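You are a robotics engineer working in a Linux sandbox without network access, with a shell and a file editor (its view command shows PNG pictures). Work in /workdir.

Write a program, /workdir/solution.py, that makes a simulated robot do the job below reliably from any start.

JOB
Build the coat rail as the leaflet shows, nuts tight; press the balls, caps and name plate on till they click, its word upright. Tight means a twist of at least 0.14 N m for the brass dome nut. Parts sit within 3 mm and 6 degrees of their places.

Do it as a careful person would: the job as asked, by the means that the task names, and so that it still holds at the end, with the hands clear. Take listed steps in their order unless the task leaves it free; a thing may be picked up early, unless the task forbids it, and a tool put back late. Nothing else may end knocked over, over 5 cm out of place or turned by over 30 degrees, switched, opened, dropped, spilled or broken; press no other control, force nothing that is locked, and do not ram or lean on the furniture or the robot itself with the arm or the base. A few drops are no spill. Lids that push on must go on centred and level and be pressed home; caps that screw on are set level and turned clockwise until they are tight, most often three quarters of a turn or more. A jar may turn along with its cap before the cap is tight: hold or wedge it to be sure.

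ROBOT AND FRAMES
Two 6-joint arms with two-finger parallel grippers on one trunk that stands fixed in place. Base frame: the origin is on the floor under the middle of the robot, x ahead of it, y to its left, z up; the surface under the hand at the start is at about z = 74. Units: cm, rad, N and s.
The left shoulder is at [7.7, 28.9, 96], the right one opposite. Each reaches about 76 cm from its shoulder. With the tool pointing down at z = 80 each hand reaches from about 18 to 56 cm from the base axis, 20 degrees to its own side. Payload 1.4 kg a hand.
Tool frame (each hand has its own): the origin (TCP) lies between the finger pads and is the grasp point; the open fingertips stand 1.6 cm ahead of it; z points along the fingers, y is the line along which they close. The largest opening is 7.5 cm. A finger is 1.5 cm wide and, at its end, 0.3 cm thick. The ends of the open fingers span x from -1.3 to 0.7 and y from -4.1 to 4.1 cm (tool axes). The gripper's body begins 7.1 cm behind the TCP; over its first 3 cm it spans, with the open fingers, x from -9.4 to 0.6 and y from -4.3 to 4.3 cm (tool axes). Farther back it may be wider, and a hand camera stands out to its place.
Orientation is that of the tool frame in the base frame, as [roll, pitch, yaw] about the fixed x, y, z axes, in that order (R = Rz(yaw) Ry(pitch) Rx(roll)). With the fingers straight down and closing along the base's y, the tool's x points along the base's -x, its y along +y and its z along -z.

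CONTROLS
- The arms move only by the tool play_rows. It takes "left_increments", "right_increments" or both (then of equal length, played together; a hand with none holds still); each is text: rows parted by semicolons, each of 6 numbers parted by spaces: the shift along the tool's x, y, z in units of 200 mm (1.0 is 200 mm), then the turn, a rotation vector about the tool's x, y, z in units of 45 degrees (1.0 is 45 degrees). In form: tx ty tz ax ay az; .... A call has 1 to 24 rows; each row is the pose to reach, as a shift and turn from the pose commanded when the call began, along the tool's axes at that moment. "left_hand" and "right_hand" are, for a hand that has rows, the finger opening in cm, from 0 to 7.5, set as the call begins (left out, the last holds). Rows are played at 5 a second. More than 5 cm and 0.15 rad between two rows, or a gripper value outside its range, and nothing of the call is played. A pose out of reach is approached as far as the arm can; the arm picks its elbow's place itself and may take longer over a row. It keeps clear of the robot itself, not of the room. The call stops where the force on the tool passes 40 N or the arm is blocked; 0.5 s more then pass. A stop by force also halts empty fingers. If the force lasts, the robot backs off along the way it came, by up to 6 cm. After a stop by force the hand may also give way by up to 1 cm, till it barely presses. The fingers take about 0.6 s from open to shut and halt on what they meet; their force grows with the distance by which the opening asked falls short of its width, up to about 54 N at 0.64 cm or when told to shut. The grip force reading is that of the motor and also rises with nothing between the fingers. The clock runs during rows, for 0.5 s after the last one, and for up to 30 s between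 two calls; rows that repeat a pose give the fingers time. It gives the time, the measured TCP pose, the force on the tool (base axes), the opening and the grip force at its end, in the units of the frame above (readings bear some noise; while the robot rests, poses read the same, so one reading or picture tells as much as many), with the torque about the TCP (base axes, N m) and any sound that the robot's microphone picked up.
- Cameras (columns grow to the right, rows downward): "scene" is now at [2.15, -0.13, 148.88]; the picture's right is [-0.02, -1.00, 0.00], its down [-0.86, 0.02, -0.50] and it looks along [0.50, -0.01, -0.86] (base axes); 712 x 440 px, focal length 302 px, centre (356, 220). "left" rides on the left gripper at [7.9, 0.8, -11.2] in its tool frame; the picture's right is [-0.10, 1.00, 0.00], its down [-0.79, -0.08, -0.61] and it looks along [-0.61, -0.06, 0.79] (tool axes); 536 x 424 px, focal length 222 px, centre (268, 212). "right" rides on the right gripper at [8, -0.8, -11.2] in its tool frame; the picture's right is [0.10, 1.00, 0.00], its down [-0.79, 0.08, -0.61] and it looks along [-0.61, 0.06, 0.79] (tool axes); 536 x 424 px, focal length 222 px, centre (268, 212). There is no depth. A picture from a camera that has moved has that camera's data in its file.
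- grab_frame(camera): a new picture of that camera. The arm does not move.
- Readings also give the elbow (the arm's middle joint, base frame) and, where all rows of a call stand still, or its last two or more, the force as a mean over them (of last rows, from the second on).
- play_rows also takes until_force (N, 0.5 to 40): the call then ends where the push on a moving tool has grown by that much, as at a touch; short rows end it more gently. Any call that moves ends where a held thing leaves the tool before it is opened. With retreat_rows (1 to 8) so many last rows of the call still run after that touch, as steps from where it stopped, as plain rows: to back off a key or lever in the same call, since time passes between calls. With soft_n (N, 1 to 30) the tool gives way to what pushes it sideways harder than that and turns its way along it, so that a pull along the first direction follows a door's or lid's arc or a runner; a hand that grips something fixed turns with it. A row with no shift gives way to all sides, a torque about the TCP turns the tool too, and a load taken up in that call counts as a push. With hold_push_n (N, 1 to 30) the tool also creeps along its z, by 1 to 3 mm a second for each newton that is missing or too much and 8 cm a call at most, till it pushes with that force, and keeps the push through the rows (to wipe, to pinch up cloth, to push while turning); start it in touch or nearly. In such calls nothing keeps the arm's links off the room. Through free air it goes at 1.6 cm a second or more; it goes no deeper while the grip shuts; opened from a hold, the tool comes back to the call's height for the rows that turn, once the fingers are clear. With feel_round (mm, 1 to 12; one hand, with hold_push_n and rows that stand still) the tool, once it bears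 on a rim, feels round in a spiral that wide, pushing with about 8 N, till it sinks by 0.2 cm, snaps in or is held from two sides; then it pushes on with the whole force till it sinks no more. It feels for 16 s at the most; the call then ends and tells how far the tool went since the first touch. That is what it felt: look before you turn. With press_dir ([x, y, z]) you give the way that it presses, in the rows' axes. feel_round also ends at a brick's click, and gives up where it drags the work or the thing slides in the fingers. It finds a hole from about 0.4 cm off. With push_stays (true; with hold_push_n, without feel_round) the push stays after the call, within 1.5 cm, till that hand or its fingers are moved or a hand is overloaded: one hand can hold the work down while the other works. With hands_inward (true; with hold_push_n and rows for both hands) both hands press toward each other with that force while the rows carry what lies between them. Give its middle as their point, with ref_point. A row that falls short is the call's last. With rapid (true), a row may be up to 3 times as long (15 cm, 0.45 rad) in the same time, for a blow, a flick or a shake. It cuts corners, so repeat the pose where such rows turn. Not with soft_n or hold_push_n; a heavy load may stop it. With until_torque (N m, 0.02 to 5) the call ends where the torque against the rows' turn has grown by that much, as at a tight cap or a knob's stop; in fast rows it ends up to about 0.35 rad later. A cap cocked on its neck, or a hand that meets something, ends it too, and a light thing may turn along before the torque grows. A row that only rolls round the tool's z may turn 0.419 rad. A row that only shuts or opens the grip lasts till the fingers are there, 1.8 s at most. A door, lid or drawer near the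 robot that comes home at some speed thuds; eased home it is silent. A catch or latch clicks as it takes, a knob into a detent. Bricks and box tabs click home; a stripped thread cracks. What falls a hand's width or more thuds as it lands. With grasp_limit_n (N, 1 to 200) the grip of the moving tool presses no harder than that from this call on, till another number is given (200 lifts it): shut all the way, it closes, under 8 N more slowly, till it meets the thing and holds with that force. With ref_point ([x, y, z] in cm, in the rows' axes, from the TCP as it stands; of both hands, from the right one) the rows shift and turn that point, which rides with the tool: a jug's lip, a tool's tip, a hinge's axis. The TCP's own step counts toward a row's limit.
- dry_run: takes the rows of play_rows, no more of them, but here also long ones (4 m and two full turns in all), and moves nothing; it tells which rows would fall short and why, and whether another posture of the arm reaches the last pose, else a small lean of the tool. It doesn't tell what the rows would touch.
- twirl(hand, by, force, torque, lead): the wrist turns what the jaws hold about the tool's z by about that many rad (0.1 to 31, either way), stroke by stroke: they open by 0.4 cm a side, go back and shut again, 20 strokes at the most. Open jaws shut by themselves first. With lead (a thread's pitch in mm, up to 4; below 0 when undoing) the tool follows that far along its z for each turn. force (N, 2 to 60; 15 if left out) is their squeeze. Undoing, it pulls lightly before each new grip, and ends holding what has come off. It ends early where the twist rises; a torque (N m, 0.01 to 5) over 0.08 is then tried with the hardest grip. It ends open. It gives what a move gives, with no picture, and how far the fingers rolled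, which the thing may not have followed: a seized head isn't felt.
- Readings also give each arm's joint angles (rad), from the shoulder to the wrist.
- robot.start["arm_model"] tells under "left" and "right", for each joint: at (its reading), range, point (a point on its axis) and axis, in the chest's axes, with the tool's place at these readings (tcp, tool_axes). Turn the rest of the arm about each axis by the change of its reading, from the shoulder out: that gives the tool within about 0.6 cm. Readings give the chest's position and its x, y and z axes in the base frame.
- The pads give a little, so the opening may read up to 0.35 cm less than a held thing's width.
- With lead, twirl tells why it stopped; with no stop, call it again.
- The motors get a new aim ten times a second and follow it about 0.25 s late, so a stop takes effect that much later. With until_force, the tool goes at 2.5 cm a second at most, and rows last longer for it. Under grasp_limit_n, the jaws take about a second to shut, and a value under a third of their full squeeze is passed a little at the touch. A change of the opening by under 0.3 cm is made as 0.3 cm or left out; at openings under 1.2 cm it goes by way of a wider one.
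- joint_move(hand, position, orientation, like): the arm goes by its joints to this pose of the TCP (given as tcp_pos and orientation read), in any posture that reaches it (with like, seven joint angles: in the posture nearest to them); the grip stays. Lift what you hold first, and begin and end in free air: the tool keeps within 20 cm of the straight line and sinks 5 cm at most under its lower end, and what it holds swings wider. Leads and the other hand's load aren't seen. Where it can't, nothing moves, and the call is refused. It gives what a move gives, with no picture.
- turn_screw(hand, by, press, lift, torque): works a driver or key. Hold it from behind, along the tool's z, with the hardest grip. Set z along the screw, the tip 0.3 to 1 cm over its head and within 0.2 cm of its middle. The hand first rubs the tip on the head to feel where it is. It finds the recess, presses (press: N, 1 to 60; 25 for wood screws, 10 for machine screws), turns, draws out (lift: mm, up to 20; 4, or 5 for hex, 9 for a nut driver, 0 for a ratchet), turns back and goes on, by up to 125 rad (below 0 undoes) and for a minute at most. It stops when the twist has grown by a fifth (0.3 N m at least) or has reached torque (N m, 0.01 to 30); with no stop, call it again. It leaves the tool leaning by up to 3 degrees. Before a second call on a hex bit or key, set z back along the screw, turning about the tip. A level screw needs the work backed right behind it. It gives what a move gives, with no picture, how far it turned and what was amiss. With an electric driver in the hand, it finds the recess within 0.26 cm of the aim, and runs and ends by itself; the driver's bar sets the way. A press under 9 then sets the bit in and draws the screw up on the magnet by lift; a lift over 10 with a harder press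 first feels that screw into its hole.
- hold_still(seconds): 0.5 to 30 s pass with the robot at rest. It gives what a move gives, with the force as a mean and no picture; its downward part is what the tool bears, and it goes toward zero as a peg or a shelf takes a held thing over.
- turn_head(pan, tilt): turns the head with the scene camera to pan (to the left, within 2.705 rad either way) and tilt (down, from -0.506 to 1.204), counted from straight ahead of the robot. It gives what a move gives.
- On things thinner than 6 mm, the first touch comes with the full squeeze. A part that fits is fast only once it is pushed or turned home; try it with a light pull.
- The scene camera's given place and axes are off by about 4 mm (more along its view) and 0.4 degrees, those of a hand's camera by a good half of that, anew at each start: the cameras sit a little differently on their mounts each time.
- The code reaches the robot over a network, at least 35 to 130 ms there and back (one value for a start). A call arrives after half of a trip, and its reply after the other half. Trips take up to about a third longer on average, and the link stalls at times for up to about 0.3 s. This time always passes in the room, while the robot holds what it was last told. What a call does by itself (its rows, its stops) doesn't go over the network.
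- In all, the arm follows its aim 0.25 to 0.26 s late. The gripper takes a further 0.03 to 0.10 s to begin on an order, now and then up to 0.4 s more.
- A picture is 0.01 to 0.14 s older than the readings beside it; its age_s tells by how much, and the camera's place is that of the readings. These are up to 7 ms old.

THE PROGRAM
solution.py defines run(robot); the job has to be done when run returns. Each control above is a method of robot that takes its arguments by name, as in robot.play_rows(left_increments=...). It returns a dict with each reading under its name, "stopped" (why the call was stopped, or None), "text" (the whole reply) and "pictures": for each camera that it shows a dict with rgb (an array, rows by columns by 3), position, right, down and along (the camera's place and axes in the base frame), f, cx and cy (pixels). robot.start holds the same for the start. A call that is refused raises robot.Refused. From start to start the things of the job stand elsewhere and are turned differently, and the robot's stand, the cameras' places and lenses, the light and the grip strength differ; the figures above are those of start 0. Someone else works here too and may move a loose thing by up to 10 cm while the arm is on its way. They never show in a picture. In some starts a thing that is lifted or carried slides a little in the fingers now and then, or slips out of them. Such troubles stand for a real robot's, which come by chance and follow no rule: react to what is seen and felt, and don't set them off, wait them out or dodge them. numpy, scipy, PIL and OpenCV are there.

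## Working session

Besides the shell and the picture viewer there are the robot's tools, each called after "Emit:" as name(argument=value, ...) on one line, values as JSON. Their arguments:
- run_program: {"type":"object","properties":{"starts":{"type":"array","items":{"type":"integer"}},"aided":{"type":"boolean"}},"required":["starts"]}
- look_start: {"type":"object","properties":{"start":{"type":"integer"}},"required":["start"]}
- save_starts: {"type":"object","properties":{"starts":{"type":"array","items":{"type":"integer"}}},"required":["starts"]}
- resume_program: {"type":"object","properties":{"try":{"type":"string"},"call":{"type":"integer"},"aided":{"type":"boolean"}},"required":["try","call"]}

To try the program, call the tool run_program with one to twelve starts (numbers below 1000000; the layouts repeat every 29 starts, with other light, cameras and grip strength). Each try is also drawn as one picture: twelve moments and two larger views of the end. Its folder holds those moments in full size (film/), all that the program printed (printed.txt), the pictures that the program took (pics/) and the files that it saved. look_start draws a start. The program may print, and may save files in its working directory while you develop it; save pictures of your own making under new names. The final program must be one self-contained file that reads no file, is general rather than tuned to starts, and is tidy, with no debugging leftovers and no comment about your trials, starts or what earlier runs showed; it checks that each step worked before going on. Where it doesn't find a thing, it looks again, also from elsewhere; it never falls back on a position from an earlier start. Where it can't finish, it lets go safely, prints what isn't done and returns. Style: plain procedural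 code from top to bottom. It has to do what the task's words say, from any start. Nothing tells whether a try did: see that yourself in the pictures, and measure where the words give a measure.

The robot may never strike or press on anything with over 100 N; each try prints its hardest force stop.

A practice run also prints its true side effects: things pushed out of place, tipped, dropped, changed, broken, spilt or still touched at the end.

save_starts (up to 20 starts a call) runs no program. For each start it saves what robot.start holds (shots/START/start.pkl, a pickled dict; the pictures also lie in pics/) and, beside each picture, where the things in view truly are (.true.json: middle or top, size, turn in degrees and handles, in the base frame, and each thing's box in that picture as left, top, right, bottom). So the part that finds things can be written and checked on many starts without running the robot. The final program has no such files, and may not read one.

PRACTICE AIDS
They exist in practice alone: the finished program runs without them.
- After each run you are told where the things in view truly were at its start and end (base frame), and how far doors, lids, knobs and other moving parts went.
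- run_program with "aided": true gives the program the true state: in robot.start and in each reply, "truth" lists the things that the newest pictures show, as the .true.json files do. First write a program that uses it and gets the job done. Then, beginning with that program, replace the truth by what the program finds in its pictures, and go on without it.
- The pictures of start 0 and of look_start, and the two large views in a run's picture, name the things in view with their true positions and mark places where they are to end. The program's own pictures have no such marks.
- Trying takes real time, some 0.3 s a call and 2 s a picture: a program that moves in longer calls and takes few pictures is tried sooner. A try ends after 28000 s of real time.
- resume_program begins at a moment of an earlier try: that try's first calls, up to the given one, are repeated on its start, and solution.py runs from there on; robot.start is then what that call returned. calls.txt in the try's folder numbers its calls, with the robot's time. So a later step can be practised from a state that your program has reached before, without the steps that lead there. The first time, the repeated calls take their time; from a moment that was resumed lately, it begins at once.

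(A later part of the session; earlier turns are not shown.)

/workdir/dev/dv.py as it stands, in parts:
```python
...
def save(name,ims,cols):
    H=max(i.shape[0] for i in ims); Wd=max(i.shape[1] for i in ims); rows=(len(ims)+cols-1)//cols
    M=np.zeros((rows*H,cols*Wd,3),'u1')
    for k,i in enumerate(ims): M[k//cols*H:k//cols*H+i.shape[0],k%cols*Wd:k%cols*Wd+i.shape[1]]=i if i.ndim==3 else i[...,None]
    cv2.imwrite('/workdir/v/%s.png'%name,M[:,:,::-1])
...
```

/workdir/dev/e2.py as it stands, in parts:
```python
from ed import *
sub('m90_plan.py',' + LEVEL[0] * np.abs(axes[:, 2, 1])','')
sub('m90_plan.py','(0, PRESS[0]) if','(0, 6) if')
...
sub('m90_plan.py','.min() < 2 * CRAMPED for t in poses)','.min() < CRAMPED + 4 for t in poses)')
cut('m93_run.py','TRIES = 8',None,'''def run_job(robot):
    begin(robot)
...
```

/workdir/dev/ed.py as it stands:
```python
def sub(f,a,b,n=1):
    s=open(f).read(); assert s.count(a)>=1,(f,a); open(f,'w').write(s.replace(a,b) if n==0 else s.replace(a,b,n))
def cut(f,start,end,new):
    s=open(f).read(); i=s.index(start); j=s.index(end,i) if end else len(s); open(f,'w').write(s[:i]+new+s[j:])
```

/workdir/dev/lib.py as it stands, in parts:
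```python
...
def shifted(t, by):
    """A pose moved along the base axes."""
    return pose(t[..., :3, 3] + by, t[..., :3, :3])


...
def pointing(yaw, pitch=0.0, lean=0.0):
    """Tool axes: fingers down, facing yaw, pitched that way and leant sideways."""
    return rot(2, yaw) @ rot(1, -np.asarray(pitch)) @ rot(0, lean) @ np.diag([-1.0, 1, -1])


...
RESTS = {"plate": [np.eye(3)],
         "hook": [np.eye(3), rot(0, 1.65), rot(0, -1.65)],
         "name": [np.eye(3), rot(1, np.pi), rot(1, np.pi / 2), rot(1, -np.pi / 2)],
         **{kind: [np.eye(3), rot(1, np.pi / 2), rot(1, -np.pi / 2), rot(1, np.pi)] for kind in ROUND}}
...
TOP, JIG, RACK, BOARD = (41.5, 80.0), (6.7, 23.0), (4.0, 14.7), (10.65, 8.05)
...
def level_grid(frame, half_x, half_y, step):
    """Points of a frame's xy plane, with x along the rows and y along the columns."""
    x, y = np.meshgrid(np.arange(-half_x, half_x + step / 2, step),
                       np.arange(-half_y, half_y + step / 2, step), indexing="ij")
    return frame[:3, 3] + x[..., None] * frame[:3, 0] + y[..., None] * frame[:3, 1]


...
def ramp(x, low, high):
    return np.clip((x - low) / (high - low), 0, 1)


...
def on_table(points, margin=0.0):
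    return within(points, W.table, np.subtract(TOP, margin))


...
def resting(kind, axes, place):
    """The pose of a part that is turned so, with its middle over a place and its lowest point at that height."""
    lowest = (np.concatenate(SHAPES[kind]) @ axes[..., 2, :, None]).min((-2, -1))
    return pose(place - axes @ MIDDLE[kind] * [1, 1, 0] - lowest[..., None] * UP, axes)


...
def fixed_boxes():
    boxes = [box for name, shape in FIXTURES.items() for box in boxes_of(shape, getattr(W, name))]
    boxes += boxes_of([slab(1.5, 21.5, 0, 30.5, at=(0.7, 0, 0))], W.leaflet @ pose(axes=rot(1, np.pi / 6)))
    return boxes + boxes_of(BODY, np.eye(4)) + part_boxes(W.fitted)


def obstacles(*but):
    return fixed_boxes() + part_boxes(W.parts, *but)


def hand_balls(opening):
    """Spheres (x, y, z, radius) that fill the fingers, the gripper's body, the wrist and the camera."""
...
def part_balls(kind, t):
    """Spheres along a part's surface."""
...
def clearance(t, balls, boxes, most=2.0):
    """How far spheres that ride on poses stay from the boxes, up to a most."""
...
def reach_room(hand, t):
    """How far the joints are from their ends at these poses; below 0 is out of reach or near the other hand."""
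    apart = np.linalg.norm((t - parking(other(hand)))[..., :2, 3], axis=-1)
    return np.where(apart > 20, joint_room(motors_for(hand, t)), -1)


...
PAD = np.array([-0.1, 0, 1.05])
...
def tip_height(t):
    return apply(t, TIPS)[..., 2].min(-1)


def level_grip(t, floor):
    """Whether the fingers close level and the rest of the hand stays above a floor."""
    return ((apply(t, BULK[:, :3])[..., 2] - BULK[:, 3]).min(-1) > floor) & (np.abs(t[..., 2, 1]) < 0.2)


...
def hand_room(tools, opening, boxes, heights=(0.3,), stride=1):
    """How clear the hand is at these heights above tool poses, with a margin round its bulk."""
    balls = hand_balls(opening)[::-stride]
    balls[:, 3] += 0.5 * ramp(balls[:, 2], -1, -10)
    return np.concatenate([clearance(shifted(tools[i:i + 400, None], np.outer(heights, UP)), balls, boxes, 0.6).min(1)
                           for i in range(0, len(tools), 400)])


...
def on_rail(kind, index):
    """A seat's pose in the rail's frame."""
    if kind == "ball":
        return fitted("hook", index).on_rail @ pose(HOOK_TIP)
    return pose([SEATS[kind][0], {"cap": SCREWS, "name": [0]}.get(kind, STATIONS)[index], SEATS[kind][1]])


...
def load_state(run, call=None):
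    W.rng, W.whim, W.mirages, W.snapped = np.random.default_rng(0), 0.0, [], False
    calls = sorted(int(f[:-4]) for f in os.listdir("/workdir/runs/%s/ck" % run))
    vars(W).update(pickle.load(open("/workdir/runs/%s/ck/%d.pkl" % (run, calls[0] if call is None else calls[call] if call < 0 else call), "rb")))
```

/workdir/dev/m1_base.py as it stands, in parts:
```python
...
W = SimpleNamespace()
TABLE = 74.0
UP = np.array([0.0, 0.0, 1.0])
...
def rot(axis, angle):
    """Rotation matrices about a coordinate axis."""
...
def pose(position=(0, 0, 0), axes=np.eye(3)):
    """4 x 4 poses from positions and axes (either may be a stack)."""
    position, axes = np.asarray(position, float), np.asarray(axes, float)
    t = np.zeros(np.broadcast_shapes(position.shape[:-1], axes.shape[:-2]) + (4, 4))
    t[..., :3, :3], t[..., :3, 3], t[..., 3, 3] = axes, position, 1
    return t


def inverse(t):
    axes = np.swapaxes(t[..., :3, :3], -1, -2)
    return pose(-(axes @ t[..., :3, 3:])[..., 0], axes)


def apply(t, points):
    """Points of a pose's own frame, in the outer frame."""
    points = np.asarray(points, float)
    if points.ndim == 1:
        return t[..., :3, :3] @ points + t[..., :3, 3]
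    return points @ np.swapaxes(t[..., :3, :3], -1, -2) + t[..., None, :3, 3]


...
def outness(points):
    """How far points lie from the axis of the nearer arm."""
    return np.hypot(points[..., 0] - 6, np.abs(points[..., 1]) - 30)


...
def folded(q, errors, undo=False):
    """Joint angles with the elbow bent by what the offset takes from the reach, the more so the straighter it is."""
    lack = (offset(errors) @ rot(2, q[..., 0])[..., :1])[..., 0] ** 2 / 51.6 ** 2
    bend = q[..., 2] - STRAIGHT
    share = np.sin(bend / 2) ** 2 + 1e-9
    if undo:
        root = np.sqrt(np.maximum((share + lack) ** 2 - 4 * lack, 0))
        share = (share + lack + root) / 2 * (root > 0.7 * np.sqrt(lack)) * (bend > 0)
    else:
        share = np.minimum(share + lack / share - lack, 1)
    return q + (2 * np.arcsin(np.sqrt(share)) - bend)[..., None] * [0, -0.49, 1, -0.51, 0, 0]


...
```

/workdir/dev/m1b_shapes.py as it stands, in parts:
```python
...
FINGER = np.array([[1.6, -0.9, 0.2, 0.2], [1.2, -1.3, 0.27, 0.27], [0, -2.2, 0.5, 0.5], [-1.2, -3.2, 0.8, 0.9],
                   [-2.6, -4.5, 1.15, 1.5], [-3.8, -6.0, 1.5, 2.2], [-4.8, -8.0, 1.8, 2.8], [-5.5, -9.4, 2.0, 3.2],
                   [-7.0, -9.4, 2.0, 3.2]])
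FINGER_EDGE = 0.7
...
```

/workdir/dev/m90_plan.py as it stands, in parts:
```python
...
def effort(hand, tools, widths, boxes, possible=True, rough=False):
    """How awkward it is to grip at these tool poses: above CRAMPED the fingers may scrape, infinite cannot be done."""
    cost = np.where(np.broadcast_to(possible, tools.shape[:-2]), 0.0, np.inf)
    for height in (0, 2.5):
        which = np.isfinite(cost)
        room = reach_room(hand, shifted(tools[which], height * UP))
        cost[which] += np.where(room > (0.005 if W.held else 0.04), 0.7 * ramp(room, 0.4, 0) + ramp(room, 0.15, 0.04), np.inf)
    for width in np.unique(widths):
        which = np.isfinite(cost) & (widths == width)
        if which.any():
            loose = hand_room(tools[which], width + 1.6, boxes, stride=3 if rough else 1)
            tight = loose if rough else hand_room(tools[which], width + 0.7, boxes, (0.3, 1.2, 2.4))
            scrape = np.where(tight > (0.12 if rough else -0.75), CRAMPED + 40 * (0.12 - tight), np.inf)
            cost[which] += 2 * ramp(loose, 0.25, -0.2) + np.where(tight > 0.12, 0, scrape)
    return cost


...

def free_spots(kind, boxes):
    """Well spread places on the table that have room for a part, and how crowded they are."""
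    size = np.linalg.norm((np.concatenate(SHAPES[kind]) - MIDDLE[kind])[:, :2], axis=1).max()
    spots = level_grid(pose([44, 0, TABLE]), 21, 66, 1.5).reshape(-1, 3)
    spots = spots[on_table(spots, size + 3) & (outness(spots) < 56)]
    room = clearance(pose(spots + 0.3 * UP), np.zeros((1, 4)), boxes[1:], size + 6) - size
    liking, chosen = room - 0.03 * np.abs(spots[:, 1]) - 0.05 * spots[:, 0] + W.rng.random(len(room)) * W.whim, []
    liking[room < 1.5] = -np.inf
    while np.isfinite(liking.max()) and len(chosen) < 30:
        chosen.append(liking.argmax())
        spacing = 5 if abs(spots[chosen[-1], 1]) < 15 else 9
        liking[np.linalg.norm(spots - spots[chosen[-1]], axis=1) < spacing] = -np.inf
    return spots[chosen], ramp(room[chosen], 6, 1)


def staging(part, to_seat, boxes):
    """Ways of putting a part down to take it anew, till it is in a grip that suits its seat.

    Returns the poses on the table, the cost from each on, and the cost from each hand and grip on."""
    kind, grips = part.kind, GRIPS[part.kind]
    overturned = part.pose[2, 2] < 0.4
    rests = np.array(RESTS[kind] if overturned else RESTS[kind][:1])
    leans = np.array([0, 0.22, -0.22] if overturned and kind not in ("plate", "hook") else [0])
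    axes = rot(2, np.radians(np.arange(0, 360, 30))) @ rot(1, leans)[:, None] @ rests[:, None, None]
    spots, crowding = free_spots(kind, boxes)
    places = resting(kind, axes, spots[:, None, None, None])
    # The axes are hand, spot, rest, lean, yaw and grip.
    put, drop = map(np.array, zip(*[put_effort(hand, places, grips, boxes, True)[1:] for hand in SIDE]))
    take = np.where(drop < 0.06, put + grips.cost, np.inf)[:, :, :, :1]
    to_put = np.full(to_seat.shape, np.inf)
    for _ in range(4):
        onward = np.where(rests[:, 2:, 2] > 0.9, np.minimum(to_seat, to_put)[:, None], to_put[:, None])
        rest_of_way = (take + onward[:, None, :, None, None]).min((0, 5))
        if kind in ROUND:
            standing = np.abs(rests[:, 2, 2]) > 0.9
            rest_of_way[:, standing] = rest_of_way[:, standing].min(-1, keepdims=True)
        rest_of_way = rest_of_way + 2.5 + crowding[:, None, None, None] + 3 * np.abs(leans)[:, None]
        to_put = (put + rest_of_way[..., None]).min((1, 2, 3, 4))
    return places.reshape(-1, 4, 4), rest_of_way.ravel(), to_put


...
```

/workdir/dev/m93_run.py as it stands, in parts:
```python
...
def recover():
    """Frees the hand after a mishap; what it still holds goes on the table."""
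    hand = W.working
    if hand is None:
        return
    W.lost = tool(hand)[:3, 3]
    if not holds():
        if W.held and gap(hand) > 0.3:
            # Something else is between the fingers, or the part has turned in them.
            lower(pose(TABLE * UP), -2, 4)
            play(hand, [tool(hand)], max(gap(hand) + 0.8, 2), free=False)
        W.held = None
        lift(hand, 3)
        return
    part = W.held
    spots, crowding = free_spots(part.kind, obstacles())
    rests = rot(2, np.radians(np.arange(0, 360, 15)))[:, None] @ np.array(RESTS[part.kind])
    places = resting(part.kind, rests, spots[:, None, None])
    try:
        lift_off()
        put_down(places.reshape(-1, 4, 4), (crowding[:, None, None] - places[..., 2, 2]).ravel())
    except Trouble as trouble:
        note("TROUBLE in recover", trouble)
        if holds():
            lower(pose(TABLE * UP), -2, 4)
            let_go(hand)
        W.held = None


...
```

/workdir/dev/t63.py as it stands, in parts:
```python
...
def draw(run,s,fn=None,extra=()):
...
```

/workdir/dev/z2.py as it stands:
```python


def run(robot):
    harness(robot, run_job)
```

```bash
cd /workdir/dev; cat m6_scene.py; cat m8_examine.py
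```

```text
# ---------------------------------------------------- the table's fixtures

def box_kernel(half, yaw, step, rim=1.0):
    """Weights that give the mean over a turned rectangle, less that over a rim round it."""
    n = int((np.hypot(*half) + 1.5 * rim) / step)
    out = (np.abs(np.moveaxis(np.mgrid[-n:n + 1, -n:n + 1], 0, -1) * step @ rot(2, yaw)[:2, :2]) - half).max(-1)
    inside = ramp(out, step / 2, -step / 2)
    around = ramp(out, rim + step / 2, rim - step / 2) - inside
    return (inside / inside.sum() - 0.6 * around / around.sum()).astype(np.float32)


def find_rectangle(image, grid, half, yaws):
    """The pose of the rectangle that an image on a level grid shows best."""
    best = (0.4, None)
    for yaw in np.radians(yaws):
        scores = cv2.filter2D(image.astype(np.float32), -1, box_kernel(half, yaw, grid[1, 0, 0] - grid[0, 0, 0]))
        if scores.max() > best[0]:
            best = scores.max(), pose(grid.reshape(-1, 3)[scores.argmax()], rot(2, yaw))
    if best[1] is None:
        raise Trouble("the rail, the rack or the peg board is not to be seen")
    return best[1]


def within(points, frame, half):
    """Whether points lie over a rectangle."""
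    return (np.abs(apply(inverse(frame), points)[..., :2]) < half).all(-1)


def on_table(points, margin=0.0):
    return within(points, W.table, np.subtract(TOP, margin))


def find_table(view):
    """The table top's frame, from its front and right edges."""
    table = likeness("table", view.colours)

    def border(grid):
        share = sample(table, project(view, grid)).mean(1)
        rise = share[5:] - share[:-5]
        return rise.max(), grid[rise.argmax() + 2].mean(0)

    yaws = rot(2, np.radians(np.arange(-12, 12.1, 0.5)))
    fronts = [border(level_grid(pose([26, 10, TABLE], axes), 14, 55, 0.4)) for axes in yaws]
    best = np.argmax([rise for rise, _ in fronts])
    front = pose(fronts[best][1], yaws[best])
    corner = border(level_grid(front @ pose([58, -72, 0], rot(2, np.pi / 2)), 22, 20, 0.4))[1]
    return front @ pose([TOP[0], apply(inverse(front), corner)[1] + TOP[1], 0])


def find_leaflet(view):
    """The frame of the leaflet's lower edge."""
    paper = cv2.blur(likeness("name", view.colours) * np.minimum(view.colours[..., 1], 2), (3, 3))
    places = level_grid(shifted(W.rail @ pose([24, 0, 0]), (TABLE - RAIL_TOP) * UP), 14, 20, 1.0).reshape(-1, 3)
    share = np.linspace(0.03, 0.97, 25)[:, None, None]
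    border = (SHEET * share + np.roll(SHEET, 1, 0) * (1 - share)).reshape(-1, 3) - SHEET.mean(0)
    best = (-1, None)
    for axes in rot(2, np.radians(np.arange(-35, 36, 2))):
        inner, outer = (sample(paper, project(view, places[:, None] + (border * k + SHEET.mean(0)) @ axes.T))
                        for k in (0.955, 1.045))
        scores = (inner - outer).mean(1)
        if scores.max() > best[0]:
            best = scores.max(), pose(places[scores.argmax()], axes)
    return fit([view], [("name", [SHEET])], best[1], [1, 1, 0.1, 0.003, 0.02, 0.05], slack=0)[0]


def find_fixtures(view):
    W.table = find_table(view)
    grid = level_grid(pose([50, 15, 75.2]), 38, 70, 0.4)
    colours = sample(view.colours, project(view, grid))
    wood = likeness("wood", colours) * on_table(grid, 1)
    W.rail = find_rectangle(wood, grid, JIG, np.arange(-20, 21, 1.5))
    wood *= ~within(grid, W.rail, np.add(JIG, 0.6))
    W.board = find_rectangle(wood, grid, BOARD, np.arange(-90, 90, 3))
    plates = np.max([likeness(colour, colours) for colour in PLATES], 0)
    wood = np.maximum(wood, plates) * ~within(grid, W.board, np.add(BOARD, 0.6)) * (grid[..., 0] < W.rail[0, 3])
    W.rack = find_rectangle(wood * on_table(grid, 1), grid, RACK, np.arange(-30, 31, 1.5))
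    for name, half, top, low in (("rail", JIG, RAIL_TOP, 74.6), ("board", BOARD, 74.9, 74.9), ("rack", RACK, 74.6, 74.6)):
        t = shifted(getattr(W, name), (top - 75.2) * UP)
        model = [("wood", [slab(*half, TABLE - top, low - top)])]
        setattr(W, name, fit([view], model, t, [0.5, 0.5, 1e-3, 1e-4, 1e-4, 0.03], (3, 2), slack=0)[0])
    W.leaflet = find_leaflet(view)


def bare_height(view, points):
    """The height of the table, rail or peg board about these points, if the head sees nothing else there."""
    heights = np.full(len(points), np.nan)
    for material, top, where in (("table", TABLE, on_table(points, 1)), ("wood", 74.9, within(points, W.board, (10, 7.5))),
                                 ("wood", RAIL_TOP, within(points, W.rail, (4.2, 20.3)))):
        bare = cv2.erode((likeness(material, cv2.blur(view.colours, (3, 3))) > 0.5).astype(np.uint8), np.ones((7, 7)))
        heights[where & (sample(bare, project(view, points), cv2.INTER_NEAREST) > 0)] = top
    return heights


# ------------------------------------------------------------- loose parts

def material(part):
    return part.colour or part.kind


def middle_of(part):
    return apply(part.pose, MIDDLE[part.kind])


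def without(parts, part):
    return [one for one in parts if one is not part]


def floor_under(kind, point):
    """The height of what a part at this place most likely rests on."""
    for frame, half, top in ((W.rail, (5, 21), RAIL_TOP), (W.rail, JIG, 74.6),
                             (W.board, BOARD, 75.7 if kind == "cap" else 74.9),
                             (W.rack, RACK, 75.5 if kind == "plate" else 74.6)):
        if within(point, frame, half):
            return top
    return TABLE


def resting(kind, axes, place):
    """The pose of a part that is turned so, with its middle over a place and its lowest point at that height."""
    lowest = (np.concatenate(SHAPES[kind]) @ axes[..., 2, :, None]).min((-2, -1))
    return pose(place - axes @ MIDDLE[kind] * [1, 1, 0] - lowest[..., None] * UP, axes)


def match(sights, kind, t, span, rise=0.0):
    """The score and pose, shifted by up to span and rise, whose outline best parts a material from the rest.

    sights lists pictures, each with its map of that material."""
    middle = apply(t, MIDDLE[kind])
    scales = [view.f / max((middle - view.pose[:3, 3]) @ view.pose[:3, 2], 1) for view, _ in sights]
    step = max(0.12 if span < 1.5 and not rise else 0.25, 0.6 / max(scales))
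    places = level_grid(pose(middle), span, span, step).reshape(-1, 1, 3)
    places = (places + np.arange(-rise, rise + step / 2, step)[:, None] * UP).reshape(-1, 3)
    scores = np.zeros(len(places))
    for (view, like), scale in zip(sights, scales):
        _, pixels, normals = contour(view, SHAPES[kind], t, max(0.35 * scale, 1.5))
        if len(pixels) >= 8:
            pixels = pixels + (project(view, places) - project(view, middle))[:, None]
            depth = max(0.25 * scale, 1.1) * normals
            scores += (sample(like, pixels - depth) - 0.8 * sample(like, pixels + depth)).mean(1) / len(sights)
    return scores.max(), shifted(t, places[scores.argmax()] - middle)


def search(sights, kind, pixel, span):
    """The score and pose of the resting part that best suits pictures, near a pixel of the first."""
    best, view = (0, None), sights[0][0]
    floor = floor_under(kind, at_height(view, pixel, TABLE + 1.5))
    yaws = np.radians([0] if kind in ROUND else np.arange(0, 360 if kind == "hook" else 180, 12))
    for rest in RESTS[kind][:3 if kind == "hook" else 1]:
        if best[0] < 0.7:
            rise = apply(resting(kind, rest, np.zeros(3)), MIDDLE[kind])[2]
            place = at_height(view, pixel, floor + rise) - rise * UP
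            for yaw in yaws:
                score, t = match(sights, kind, resting(kind, rot(2, yaw) @ rest, place), span)
                best = (score, t) if score > best[0] else best
    return best


def likeness_map(view, name):
    """Where a picture shows a material, leaving out the leaflet and what is off the table, far off or fitted."""
    like = likeness(name, view.colours)
    if name in ("ball", "name"):
        shade = cv2.blur(cv2.erode(view.colours[..., 1], np.ones((3, 3))), (31, 31))
        like *= ramp(view.colours[..., 1] / (shade + 1e-3), 1.05, 1.25)
    if name == "name":
        size = int(0.9 * view.f / (view.pose[2, 3] - TABLE)) | 1
        like = cv2.morphologyEx(like, cv2.MORPH_CLOSE, cv2.getStructuringElement(cv2.MORPH_ELLIPSE, (size, size)))
    ground = at_height(view, np.dstack(np.indices(like.shape)[::-1]), TABLE)
    # The platform may hide the table's front edge from the head, so the hands look beyond what it saw.
    like *= view.free * on_table(ground, 0.7 if view.camera == "scene" else -3.5) * (1 - paint(view, [SHEET], W.leaflet, 2))
    like *= outness(ground) < 88
    for part in W.fitted:
        if material(part) == name or (name, material(part)) in (("nut", "yellow"), ("cap", "red"), ("ball", "name")):
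            like *= 1 - paint(view, SHAPES[part.kind], part.pose, 2)
    return like.astype(np.float32)


def find_all(view, kind, colour, taken):
    """The parts of a kind that a picture shows, the surest first; taken masks what other parts explain."""
    like = likeness_map(view, colour or kind) * (1 - taken)
    scale = view.f / (view.pose[2, 3] - TABLE) * 0.8
    seeds, parts = cv2.GaussianBlur(like, (0, 0), scale * (0.5 if kind in ROUND else 1.1)), []
    for _ in range(14):
        pixel = np.array(np.unravel_index(seeds.argmax(), seeds.shape)[::-1])
        if seeds.max() < (0.2 if kind == "hook" else 0.35):
            break
        score, t = search([(view, like)], kind, pixel, 1.0 if kind in ROUND else 3.0)
        cv2.circle(seeds, pixel, int(scale * (1.3 if kind in ROUND else 2.5)), 0, -1)
        if score > 0.35:
            if not any(one.kind == kind and np.linalg.norm((one.pose - t)[:2, 3]) < 1.5 for one in W.mirages):
                parts.append(SimpleNamespace(kind=kind, colour=colour, pose=t, score=score))
            free = 1 - paint(view, SHAPES[kind], t)
            like, seeds = like * free, seeds * cv2.erode(free, np.ones((3, 3)))
    return sorted(parts, key=lambda part: -part.score)


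COUNTS = {"plate": 1, "name": 1, "hook": 4, "ball": 4, "nut": 4, "cap": 2}


def find_parts(view):
    """The loose parts that a picture shows."""
    parts, taken = [], np.zeros(view.free.shape, np.uint8)
    for kind, count in COUNTS.items():
        for colour in PLATES if kind == "plate" else [None]:
            missing = count - sum(material(part) == (colour or kind) for part in W.fitted)
            found = find_all(view, kind, colour, taken)[:missing] if missing else []
            parts += found
            for part in found:
                if material(part) in ("yellow", "name"):
                    taken |= paint(view, SHAPES[kind], part.pose, 1)
    return parts


# ------------------------------------------------- measuring a part closely

# The name plate's lettering, a sign to the millimetre.
WORD = np.pad([[".+#".index(sign) for sign in row] for row in """
.++++....++#++...+++#+..++#++++..+##+.
+#####..+#####+..+####+.+#####++#####+
##++##+.###+##+..+####+.+####+.+##+###
##..+#+.##+.+##..+####+...##+..+#+.+##
##..+#+.##+.+##..+#+##+...##+..+##+...
##..+++.##+.+##..##++##...##+..+###+..
##......##+.+##..##++##...##+...+###+.
##......##+.+##..##.+##...##+....+###.
##..+...##+.+##..##..##...##+.....+###
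##..##+.##+.+##..##..##...##+..+++.+##
##..##+.##+.+##.+######+..##+..+##..##
##..##+.##+.+##.+######+..##+..+##..##
###+##+.+##+##+.+##..##+..##+..+##+###
+#####..+#####+.+##..##+..##+...#####+
.++++.....+#+...+++..+++..+++....+##+.
""".split()], ((1, 1), (2, 2))).ravel()
WORD_SPOTS = -level_grid(pose([0, 0, -1.0]), 0.8, 2.05, 0.1).reshape(-1, 3)


def word_misses(view, t):
    """How a picture differs from the lettering for poses of the name plate; 2 in squares is no likeness."""
    pixels = project(view, apply(t, WORD_SPOTS))
    free = sample(view.free, pixels, cv2.INTER_NEAREST)[0]
    seen, wanted = (unit(free * (x - (free * x).sum(-1, keepdims=True) / max(free.sum(), 1)))
                    for x in (sample(view.colours[..., 1].copy(), pixels), -WORD))
    return seen - wanted


def fit_word(view, t, span):
    """Moves the name plate in its own plane till its lettering lies on that in a picture."""
    x, steps = np.zeros(3), np.diag([0.04, 0.04, 0.02])

    def moved(x):
        return t @ pose(x * [1, 1, 0], rot(2, x[..., 2]))

    for yaw in (0, -0.07, 0.07):
        tries = np.r_[[x], level_grid(pose([0, 0, yaw]), span, span, 0.12).reshape(-1, 3)]
        x = tries[(word_misses(view, moved(tries)) ** 2).sum(1).argmin()]
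    for _ in range(5):
        misses = word_misses(view, moved(x + np.r_[0 * steps[:1], steps, -steps]))
        slopes = (misses[1:4] - misses[4:]) / (2 * steps.sum(1, keepdims=True))
        x = x - np.linalg.solve(slopes @ slopes.T + np.eye(3), slopes @ misses[0])
    return moved(x), 1 - (misses[0] ** 2).sum() / 2


def find_word(views, t):
    """The name plate's pose near this one, by its lettering, and how well that shows in each picture."""
    ways = [[fit_word(view, t @ pose(axes=rot(2, yaw)), 0.6) for view in views] for yaw in (0, np.pi)]
    poses, quality = map(np.array, zip(*max(ways, key=lambda fits: sum(q for _, q in fits))))
    weights = ramp(quality, 0.5, 0.8) + 1e-6
    centres = apply(poses, UP)
    sights = unit(centres - [view.pose[:3, 3] for view in views])
    across = weights[:, None, None] * (1.002 * np.eye(3) - sights[:, None] * sights[..., None])
    centre = np.linalg.solve(across.sum(0), (across @ centres[..., None]).sum(0))[:, 0]
    axes = Rotation.from_matrix(poses[:, :3, :3]).mean(weights).as_matrix()
    return pose(centre - axes[:, 2], axes), quality


def outline(part):
    return [("china" if part.kind in ("ball", "name") else material(part), SHAPES[part.kind])]


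def tilted(kind, middle, axis):
    """The poses of a round part with this middle and axis; its y axis lies level."""
    x, y, z = np.moveaxis(axis, -1, 0)
    axes = rot(2, np.arctan2(y, x)) @ rot(1, np.arctan2(np.hypot(x, y), z))
    return pose(middle - axes @ MIDDLE[kind], axes)


# Points round a circle, each with a 1 appended, and evenly spread directions from straight up on.
CIRCLE = lathe([(1, 1)], n=48)
DIRECTIONS = rot(2, 2.39996 * np.arange(1200)) @ rot(1, np.arccos(np.linspace(1, -1, 1200))) @ UP


def robust_circles(radii, trust, tolerances):
    """The shifts and sizes of the circles that best suit rows of radii, and what is left of those."""
    left = radii - np.median(radii, -1, keepdims=True)
    for tolerance in tolerances:
        weights = trust / (1 + (left / tolerance) ** 2) + 1e-4
        circles = np.linalg.solve(CIRCLE.T * weights[..., None, :] @ CIRCLE, ((weights * radii) @ CIRCLE)[..., None])[..., 0]
        left = radii - circles @ CIRCLE.T
    return circles, left


def rim(view, name, middle):
    """A round part's outline: its middle, the picture's axes there, and all round its radius and how sure that is."""
    along = unit(middle - view.pose[:3, 3])
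    right = unit(np.cross(view.pose[:3, 1], along))
    across, shift = np.array([right, np.cross(along, right)]), np.zeros(2)
    for reach in (0.5, 0.35, 0.3):
        middle = middle + shift @ across
        pixels, beyond = (project(view, middle + radius * CIRCLE[:, :2] @ across) for radius in (1.05, 1.15))
        scale = 10 * np.linalg.norm(beyond - pixels, axis=1)
        offsets, scores = edge_scores(view, name, pixels, unit(beyond - pixels), np.ceil(2 * reach * scale.mean()) / 2)
        trust = scores.max(1) * sample(view.free, pixels, cv2.INTER_NEAREST)
        peak = np.maximum(scores - 0.6 * scores.max(1, keepdims=True), 0) + 1e-9
        peak *= np.abs(offsets - offsets[scores.argmax(1), None]) < 1.6
        radii = 1.05 + peak @ offsets / peak.sum(1) / scale
        shift = robust_circles(radii, trust, (0.3, 0.15, 0.15))[0][:2]
    return middle, across, radii, trust


def axis_misfit(view, part, middle):
    """For each direction of a round part's axis: how ill its outline suits a picture, and how plainly its hole shows."""
    kind = part.kind
    middle, across, radii, trust = rim(view, outline(part)[0][0], middle)
    sight = middle - view.pose[:3, 3]
    cosines = (DIRECTIONS @ unit(CIRCLE[:, :2] @ across - sight / (sight @ sight)).T)[..., None]
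    radius, height = np.transpose(ROUND[kind])
    widths = (cosines * (height - MIDDLE[kind][2]) + np.sqrt(np.abs(1 - cosines ** 2)) * radius).max(-1)
    model = np.min([np.roll(widths, k, -1) / CIRCLE[k, 0] for k in range(-6, 7)], 0)
    circles, left = robust_circles(radii - model, trust, (0.15, 0.06, 0.04))
    misfit = np.log1p((left / 0.025) ** 2) @ trust + np.minimum((circles[:, 2] / 0.04) ** 2, 20)
    poses = tilted(kind, middle + circles[:, :2] @ across, DIRECTIONS)
    hole, *ring = UNDERSIDES[kind]
    inner, outer = (np.sort(sample(view.colours[..., 1].copy(), project(view, apply(poses, lathe(np.c_[pair, [0, 0]], n=8)))))
                    for pair in ((0.35 * hole, 0.7 * hole), ring))
    facing = ramp(DIRECTIONS @ unit(sight), 0.2, 0.45) * sample(view.free, project(view, poses[:, :3, 3]), cv2.INTER_NEAREST)
    return misfit, facing * (np.clip(1 - inner[:, :8].mean(1) / (outer[:, 1] + 0.01), 0, 0.35) - 0.1)


def locate_round(views, part, t):
    """A round part's pose near this one, with the way that it points."""
    kind = part.kind
    middle = apply(fit(views, outline(part), t, [0.3, 0.3, 0.3, 1e-4, 1e-4, 1e-4])[0], MIDDLE[kind])
    misfit, hole = np.sum([axis_misfit(view, part, middle) for view in views], 0)
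    misfit[[0, -1]] *= 0.85
    axis = DIRECTIONS[np.argmin(misfit - 100 * hole)]
    D.info = misfit - 100 * hole
    t = tilted(kind, middle, UP if axis[2] > np.cos(0.15) else axis)
    return fit(views, outline(part), t, [0.4, 0.4, 0.4, 1e-4, 1e-4, 1e-4], (7, 4, 2.5))


def locate(views, part):
    """A part's pose in pictures from a hand, and how well it fits each."""
    kind, middle = part.kind, apply(part.pose, MIDDLE[part.kind])
    name = outline(part)[0][0]
    sights = [(view, likeness_map(view, name)) for view in views]
    if kind in ROUND:
        return locate_round(views, part, match(sights, kind, tilted(kind, middle, UP), 1.25, 1.75)[1])
    tries = [match(sights, kind, pose(middle, rot(2, yaw)) @ shifted(part.pose, -middle), 1.25, 0.75) for yaw in (0, -0.15, 0.15)]
    if max(score for score, _ in tries) < 0.6:
        tries.append(search(sights, kind, project(views[0], middle), 2.5))
    t = max(tries, key=lambda pair: pair[0])[1]
    still, leaning = (fit(views, outline(part), t, [0.4, 0.4, 0.4, lean, lean, 0.12], (8, 5, 3, 2.5)) for lean in (1e-4, 0.04))
    if kind == "name":
        return find_word(views, still[0])
    return still if still[1].mean() > leaning[1].mean() - 0.07 else leaning
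```

```bash
cd /workdir/dev; export OMP_NUM_THREADS=1 OPENBLAS_NUM_THREADS=1; cp m[0-9]*.py old/; cat t75.py; cat > t76.py <<'E'
from t63 import *
ims=[]
for call in (569,2083):
    load_state('037_start9',call); ims.append(draw(None,9))
save('a',ims,2)
E
python t76.py; grep -n "TROUBLE\|CHECKPOINT done\|SWEEP" /workdir/runs/037_start9/log.txt | cut -c1-150
```

```text
from t63 import *
load_state('037_start9',2083); W.held=None
seat=W.rail@on_rail('name',0); B=fixed_boxes()
for x in (-0.5,0,0.5):
    row=[]
    for pitch in (20,25,30,35,40,45,50,55):
        t=seat@pose([x,0,.5],pointing(0,np.radians(pitch)))@pose(-PAD); t=shifted(t,np.maximum(seat[2,3]+.2-tip_height(t),0)*UP)
        row.append('%d: %.2f/%.2f r%.2f'%(pitch,hand_room(t[None],6.24,B,(.3,1.2,2.4))[0],hand_room(t[None],6.24,B,(.3,))[0],reach_room('left',t)))
    print(x,' | '.join(row))
load_state('037_start9',569); W.held=None; W.whim=0
im=draw(None,9); sp,cr=free_spots('hook',obstacles())
for p in sp: cv2.circle(im,(int((100-p[1])*5),int((110-p[0])*5)),4,(255,0,255),-1)
save('a',[im[80:420]],1)
35:[118 184] CHECKPOINT done plate 0 call 118 cpu 29 real 311
72:[175 264] CHECKPOINT done plate 1 call 175 cpu 40 real 441
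110:[232 346] CHECKPOINT done plate 2 call 232 cpu 51 real 567
158:[305 453] CHECKPOINT done plate 3 call 305 cpu 62 real 717
189:[354 521] CHECKPOINT done hook 0 call 354 cpu 72 real 803
242:[437 633] CHECKPOINT done hook 1 call 437 cpu 84 real 953
250:[455 672] TROUBLE there is no room to put a hook down
258:[462 683] TROUBLE in recover the hook has slipped
323:[569 841] CHECKPOINT done hook 2 call 569 cpu 106 real 1254
326:[578 868] TROUBLE a hook cannot be gripped
332:[594 912] TROUBLE a hook cannot be gripped
338:[610 953] TROUBLE a hook cannot be gripped
344:[626 996] TROUBLE a hook cannot be gripped
350:[642 1039] TROUBLE a hook cannot be gripped
356:[659 1083] TROUBLE a hook cannot be gripped
362:[676 1126] TROUBLE a hook cannot be gripped
368:[692 1168] TROUBLE a hook cannot be gripped
369:[693 1170] CHECKPOINT done hook 3 call 693 cpu 173 real 1629
481:[902 1544] CHECKPOINT done nut 0 call 902 cpu 184 real 2573
697:[1326 2202] CHECKPOINT done nut 1 call 1326 cpu 197 real 4351
915:[1746 2853] CHECKPOINT done nut 2 call 1746 cpu 209 real 5890
951:[1800 2926] CHECKPOINT done ball 0 call 1800 cpu 214 real 6006
1001:[1870 3020] TROUBLE a ball does not snap in
1005:[1877 3032] CHECKPOINT done ball 1 call 1877 cpu 220 real 6162
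1061:[1951 3117] CHECKPOINT done ball 2 call 1951 cpu 225 real 6304
1104:[2029 3229] CHECKPOINT done cap 0 call 2029 cpu 231 real 6445
1140:[2083 3298] CHECKPOINT done cap 1 call 2083 cpu 236 real 6562
1142:[2091 3317] TROUBLE a name cannot be gripped
1146:[2108 3360] TROUBLE a name cannot be gripped
1150:[2127 3400] TROUBLE a name is not where it was seen
1154:[2144 3433] TROUBLE a name is not where it was seen
1158:[2160 3467] TROUBLE a name cannot be gripped
1162:[2178 3509] TROUBLE a name cannot be gripped
1166:[2195 3548] TROUBLE a name cannot be gripped
1170:[2213 3590] TROUBLE a name cannot be gripped
1171:[2214 3593] CHECKPOINT done name 0 call 2214 cpu 288 real 6865
```

View /workdir/v/a.png

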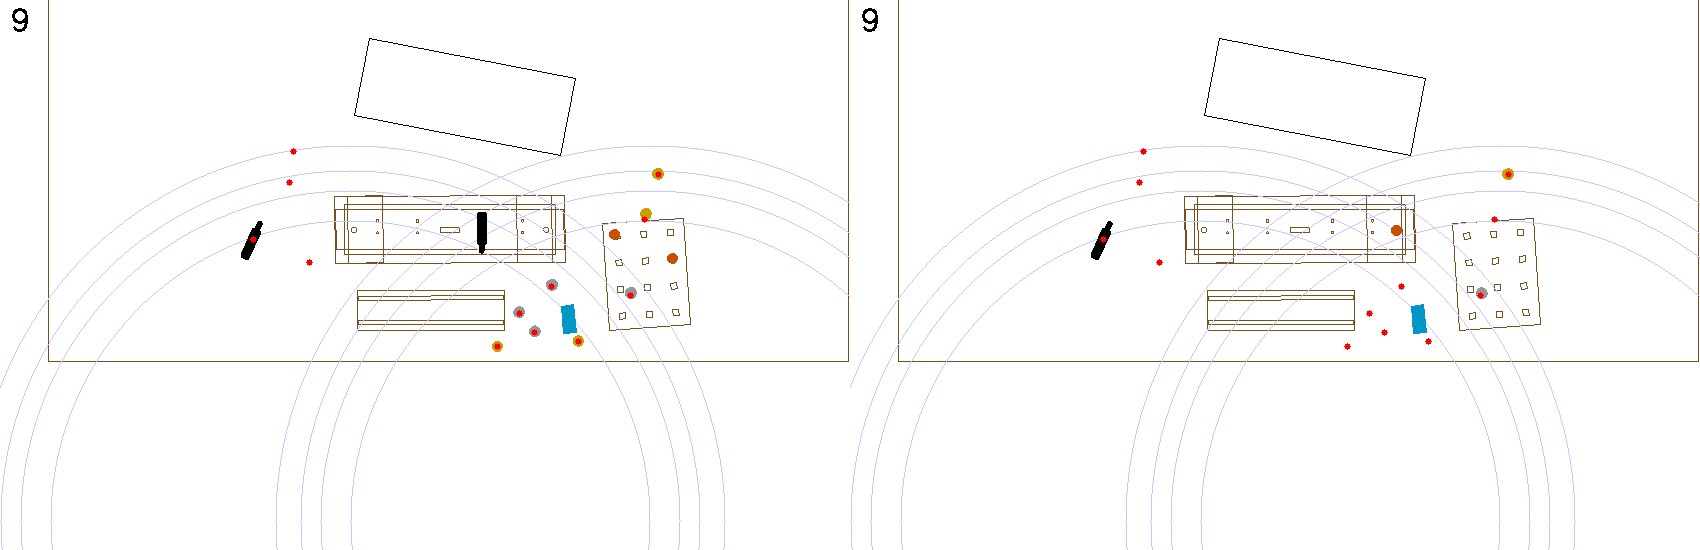

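```bash
cd /workdir/dev; export OMP_NUM_THREADS=1 OPENBLAS_NUM_THREADS=1; cat > e7.py <<'E'
from ed import *
sub('m1_base.py',"""        share = np.minimum(share + lack / share - lack, 1)
    return q + (2 * np.arcsin(np.sqrt(share)) - bend)""","""        share = share + lack / share - lack
    return q + (2 * np.arcsin(np.sqrt(np.minimum(share, 1))) - bend)""")
cut('m90_plan.py','def free_spots(','def staging(','''def free_places(kind, axes, boxes):
    """A part's poses with these axes at well spread spots on the table, and how crowded it lies there."""
    points = part_balls(kind, pose())
    spots = level_grid(pose([44, 0, TABLE]), 21, 66, 1).reshape(-1, 3)
    spots = spots[on_table(spots, 3.6) & (outness(spots) < 56)]
    room = clearance(pose(spots + 0.3 * UP), np.zeros((1, 4)), boxes[1:], 9)
    room = np.minimum(room, apply(inverse(W.table), spots)[:, 0] + TOP[0] - 1)
    liking, chosen = room - 0.03 * np.abs(spots[:, 1]) - 0.05 * spots[:, 0] + W.rng.random(len(room)) * W.whim, []
    # The spots that both hands reach are set closer together.
    for zone, count, spacing in ((np.abs(spots[:, 1]) < 15, 14, 4), (np.abs(spots[:, 1]) >= 15, 18, 9)):
        zone &= room > 2.2
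        for _ in range(count):
            if zone.any():
                chosen.append(np.where(zone, liking, -np.inf).argmax())
                zone &= np.linalg.norm(spots - spots[chosen[-1]], axis=1) >= spacing
    places = resting(kind, axes, spots[chosen].reshape((-1,) + (1,) * (axes.ndim - 2) + (3,)))
    room = clearance(places, points, boxes[1:], 6)
    fits = (room > 1.1) & on_table(apply(places, points[:, :3]), 2.4).all(-1)
    return places, np.where(fits, ramp(room, 6, 1) + 1.5 * ramp(room, 2.2, 1.1), np.inf)


''')
sub('m90_plan.py',"""    spots, crowding = free_spots(kind, boxes)
    places = resting(kind, axes, spots[:, None, None, None])
""","""    places, crowding = free_places(kind, axes, boxes)
""")
sub('m90_plan.py',"2.5 + crowding[:, None, None, None] + 3","2.5 + crowding + 3")
sub('m90_plan.py',"(0.12 if rough else -0.75)","(0.12 if rough else -1)")
sub('m93_run.py',"""    spots, crowding = free_spots(part.kind, obstacles())
    rests = rot(2, np.radians(np.arange(0, 360, 15)))[:, None] @ np.array(RESTS[part.kind])
    places = resting(part.kind, rests, spots[:, None, None])
""","""    rests = rot(2, np.radians(np.arange(0, 360, 15)))[:, None] @ np.array(RESTS[part.kind])
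    places, crowding = free_places(part.kind, rests, obstacles())
""")
sub('m93_run.py',"(crowding[:, None, None] - places[..., 2, 2]).ravel()","(crowding - places[..., 2, 2]).ravel()")
E
cat ed.py; python e7.py; ./build.sh z2.py; time python t74.py
```

```text
def sub(f,a,b,n=1):
    s=open(f).read(); assert s.count(a)>=1,(f,a); open(f,'w').write(s.replace(a,b) if n==0 else s.replace(a,b,n))
def cut(f,start,end,new):
    s=open(f).read(); i=s.index(start); j=s.index(end,i) if end else len(s); open(f,'w').write(s[:i]+new+s[j:])
hook seat [65.837 -4.499 77.062] [array([ 0.17, -0.22, -0.17]), array([ 0.54,  0.33, -0.18])]
   1 14 1.8 yaw -0 pitch 40 0.32 0.328
   1 16 1.8 yaw -0 pitch 50 0.0 0.681
    cand 14 1.8 yaw 0 pitch 40 [(np.float64(-0.28), np.float64(-0.28)), (np.float64(0.33), np.float64(0.29))] [0.3] on table [0.31] True
    cand 16 1.8 yaw 0 pitch 50 [(np.float64(-0.01), np.float64(-0.07)), (np.float64(0.68), np.float64(0.67))] [0.3] on table [0.31] True
 to_put finite [232 232] onward 112 take [44  0]
name seat [64.025  9.999 76.664] [array([ 0.17, -0.22, -0.17]), array([ 0.54,  0.33, -0.18])]
   0 42 5.54 yaw -0 pitch 40 53.17 0.547
   0 44 5.54 yaw -0 pitch 50 45.58 0.842
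    cand 42 5.54 yaw 0 pitch 40 [(np.float64(0.55), np.float64(0.52)), (np.float64(-0.28), np.float64(-0.28))] [-0.96] on table [0.54] True
    cand 44 5.54 yaw 0 pitch 50 [(np.float64(0.84), np.float64(0.83)), (np.float64(-0.28), np.float64(-0.28))] [-0.77] on table [0.54] True
    cand 86 2.6 yaw 90 pitch 40 [(np.float64(-0.28), np.float64(-0.3)), (np.float64(-0.28), np.float64(-0.28))] [-1.34] on table [0.54] True
    cand 88 2.6 yaw 90 pitch 50 [(np.float64(-0.38), np.float64(-0.42)), (np.float64(-0.28), np.float64(-0.28))] [-2.75] on table [0.54] True
 to_put finite [36 36] onward 186 take [ 5 20]
real	0m4.318s
user	0m2.152s
sys	0m0.242s
```

```bash
cd /workdir/dev; export OMP_NUM_THREADS=1 OPENBLAS_NUM_THREADS=1; cat > t75.py <<'E'
from t63 import *
load_state('037_start9',2083); W.held=None
seat=W.rail@on_rail('name',0); B=fixed_boxes()
for x in (-0.5,0,0.5):
    row=[]
    for pitch in (25,30,35,40,45,50,55,60,65,70):
        t=seat@pose([x,0,.5],pointing(0,np.radians(pitch)))@pose(-PAD); t=shifted(t,np.maximum(seat[2,3]+.2-tip_height(t),0)*UP)
        row.append('%d: %.2f/%.2f r%.2f %s'%(pitch,hand_room(t[None],6.24,B,(.3,1.2,2.4))[0],clearance(shifted(t,np.outer([0,.5,1],UP)),hand_balls(5.4),B[1:]).min(),reach_room('left',t),'L' if level_grip(t,seat[2,3]) else '-'))
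    print(x,' | '.join(row))
print(FINGER, FINGER_EDGE)
E
python t75.py; cat m1b_shapes.py
```

```text
-0.5 25: -1.09/-0.43 r-0.28 L | 30: -1.09/-0.43 r0.09 L | 35: -0.95/-0.33 r0.39 L | 40: -0.78/-0.15 r0.59 L | 45: -0.77/-0.13 r0.75 L | 50: -0.60/0.02 r0.87 L | 55: -0.32/0.24 r0.87 - | 60: -0.16/0.15 r0.84 - | 65: -1.33/-1.13 r0.82 - | 70: -2.65/-2.45 r0.74 -
0 25: -1.07/-0.41 r-0.28 L | 30: -1.10/-0.44 r-0.03 L | 35: -1.08/-0.43 r0.34 L | 40: -0.96/-0.33 r0.55 L | 45: -0.80/-0.15 r0.71 L | 50: -0.77/-0.12 r0.84 L | 55: -0.60/0.02 r0.87 - | 60: -0.49/-0.22 r0.85 - | 65: -1.40/-1.13 r0.82 - | 70: -2.65/-2.45 r0.75 -
0.5 25: -0.91/-0.28 r-0.28 L | 30: -1.07/-0.42 r-0.28 L | 35: -1.08/-0.44 r0.27 L | 40: -1.08/-0.43 r0.50 L | 45: -0.98/-0.35 r0.67 L | 50: -0.81/-0.15 r0.81 L | 55: -0.77/-0.12 r0.88 - | 60: -0.75/-0.52 r0.85 - | 65: -1.88/-1.44 r0.82 - | 70: -2.65/-2.45 r0.76 -
[[ 1.6  -0.9   0.2   0.2 ]
 [ 1.2  -1.3   0.27  0.27]
 [ 0.   -2.2   0.5   0.5 ]
 [-1.2  -3.2   0.8   0.9 ]
 [-2.6  -4.5   1.15  1.5 ]
 [-3.8  -6.    1.5   2.2 ]
 [-4.8  -8.    1.8   2.8 ]
 [-5.5  -9.4   2.    3.2 ]
 [-7.   -9.4   2.    3.2 ]] 0.7


# ------------------------------------------------------------------ shapes
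# A shape is a list of convex pieces, each given by its corners.

def lathe(profile, at=(0, 0, 0), n=20):
    """A round piece from its (radius, height) profile."""
    around = np.linspace(0, 2 * np.pi, n, endpoint=False)
    return np.array([(r * np.cos(a), r * np.sin(a), z) for r, z in profile for a in around]) + at


def slab(half_x, half_y, low, high, radius=0.0, at=(0, 0, 0)):
    """A box whose upright edges are rounded."""
    corner = lathe([(radius, low), (radius, high)], n=16 if radius else 1)
    return np.concatenate([corner + [sx * (half_x - radius), sy * (half_y - radius), 0]
                           for sx in (1, -1) for sy in (1, -1)]) + at


def tube(spine, radius):
    """Pieces of a round rod that bends in the xz plane."""
    spine = np.asarray(spine, float)
    along = np.gradient(spine, axis=0)
    rings = [lathe([(radius, 0)], n=12) @ rot(1, np.arctan2(d[0], d[2])).T + p for p, d in zip(spine, along)]
    return [np.r_[a, b] for a, b in zip(rings, rings[1:])]


# A finger, level by level from its tip: z, least x, its thickness there, and that at its other edge.
FINGER = np.array([[1.6, -0.9, 0.2, 0.2], [1.2, -1.3, 0.27, 0.27], [0, -2.2, 0.5, 0.5], [-1.2, -3.2, 0.8, 0.9],
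                   [-2.6, -4.5, 1.15, 1.5], [-3.8, -6.0, 1.5, 2.2], [-4.8, -8.0, 1.8, 2.8], [-5.5, -9.4, 2.0, 3.2],
                   [-7.0, -9.4, 2.0, 3.2]])
FINGER_EDGE = 0.7


def finger_shape(opening):
    levels = [np.array([(x, opening / 2 + y, z) for x in (least, FINGER_EDGE) for y in (0, thick)])
              for z, least, _, thick in FINGER]
    return [np.r_[a, b] * [1, side, 1] for a, b in zip(levels, levels[1:]) for side in (1, -1)]


# Every part's frame has its origin on the underside, and in the finished rail
# the rail's axes: x away from the robot, y along the rail, z up.
HOOK_TIP = np.array([-4.28, 0, 6.0])
HOOK_SPINE = [(-4.05, 0, 0.58), (-4.85, 0, 0.58), (-5.46, 0, 0.85), (-6.04, 0, 1.6), (-6.23, 0, 2.5),
              (-6.0, 0, 3.4), (-5.38, 0, 4.1), (-4.58, 0, 4.8), (-4.28, 0, 5.45)]
HOOK_PIN = lathe([(0.25, 0), (0.25, 0.75)], HOOK_TIP)
# The round parts' profiles, and the radii of the hole and of the flat ring on their undersides.
ROUND = {"nut": [(1, 0), (1.05, 0.1), (1.05, 1.05), (0.95, 1.31), (0.63, 1.6), (0.3, 1.7)],
         "ball": [(0.7, 0), (0.98, 0.25), (1.1, 0.6), (1.1, 1.36), (0.96, 1.73), (0.55, 2.02)],
         "cap": [(1.03, 0), (1.03, 0.92), (0.8, 1.18)]}
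UNDERSIDES = {"nut": (0.29, 0.5, 0.8), "ball": (0.29, 0.5, 0.55), "cap": (0.62, 0.76, 0.88)}
SHAPES = {
    "plate": [slab(3.88, 1.69, 0, 0.4, 0.7)],
    "hook": [slab(3.24, 0.9, 0, 0.43, 0.55, (-1.75, 0, 0)), *tube(HOOK_SPINE, 0.46),
             lathe([(0.46, -0.6), (0.6, -0.15), (0.6, 0)], HOOK_TIP)],
    "name": [slab(1.3, 2.77, 0, 1.0)],
    **{kind: [lathe(profile)] for kind, profile in ROUND.items()}}
MIDDLE = {kind: (np.concatenate(shape).min(0) + np.concatenate(shape).max(0)) / 2 for kind, shape in SHAPES.items()}
# The ways in which a part lies still, the upright one first.
RESTS = {"plate": [np.eye(3)],
         "hook": [np.eye(3), rot(0, 1.65), rot(0, -1.65)],
         "name": [np.eye(3), rot(1, np.pi), rot(1, np.pi / 2), rot(1, -np.pi / 2)],
         **{kind: [np.eye(3), rot(1, np.pi / 2), rot(1, -np.pi / 2), rot(1, np.pi)] for kind in ROUND}}

# The frames of the fixtures lie in the middle of their tops.
RAIL_TOP, STATIONS, SCREWS = 76.6, (14.5, 6.5, -6.5, -14.5), (19.22, -19.22)
STUD_X, PIN_X, SCREW_X = 1.71, -0.69, -0.09
STUD = lathe([(0.29, 0), (0.29, 1.38), (0.21, 1.48)])
PIN = lathe([(0.21, 0), (0.21, 0.88), (0.13, 0.98)])
SCREW = lathe([(0.52, 0), (0.52, 0.41)])
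CLIP = slab(0.55, 1.94, 0, 0.3)
STEEL = ([STUD + [STUD_X, y, 0] for y in STATIONS] + [PIN + [PIN_X, y, 0] for y in STATIONS]
         + [SCREW + [SCREW_X, y, 0] for y in SCREWS] + [CLIP + [SCREW_X, 0, 0]])
# Half sizes of the table top, the rail's jig, the plates' rack and the caps' peg board.
TOP, JIG, RACK, BOARD = (41.5, 80.0), (6.7, 23.0), (4.0, 14.7), (10.65, 8.05)
FIXTURES = {
    "table": [slab(*TOP, -9, 0), slab(90, 5, -9, 90, at=(0, -85.5, 0))],
    "rail": [slab(5, 21.15, -3, 0), slab(*JIG, -3, -2), slab(4, 22.8, -3, -0.6),
             *(slab(6.7, 3.5, -3, -0.6, at=(0, y, 0)) for y in (16.9, -16.9)), *STEEL],
    "rack": [slab(*RACK, -1, 0), *(slab(0.38, 14.5, -1, 0.9, at=(x, 0, 0)) for x in (2.45, -2.45))],
    "board": [slab(*BOARD, -1, 0), *(slab(0.6, 0.6, -1, 1.0, at=(5.35 * x, 5.35 * y, 0))
                                     for x in (-1.5, -0.5, 0.5, 1.5) for y in (-1, 0, 1))]}
# The leaflet leans back from its lower edge.
SHEET = np.array([[0, 21, 0], [0, -21, 0], [14.85, -21, 25.7], [14.85, 21, 25.7]])
# The platform that the arms stand on, the robot's column and the arms' bases, in the base frame.
BODY = [slab(12.9, 43.9, 78.2, 86.8, at=(5, 0, 0)), slab(10, 10, 0, 150),
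        *(slab(7, 7, 86, 103, at=(6, y, 0)) for y in (30, -30))]
```

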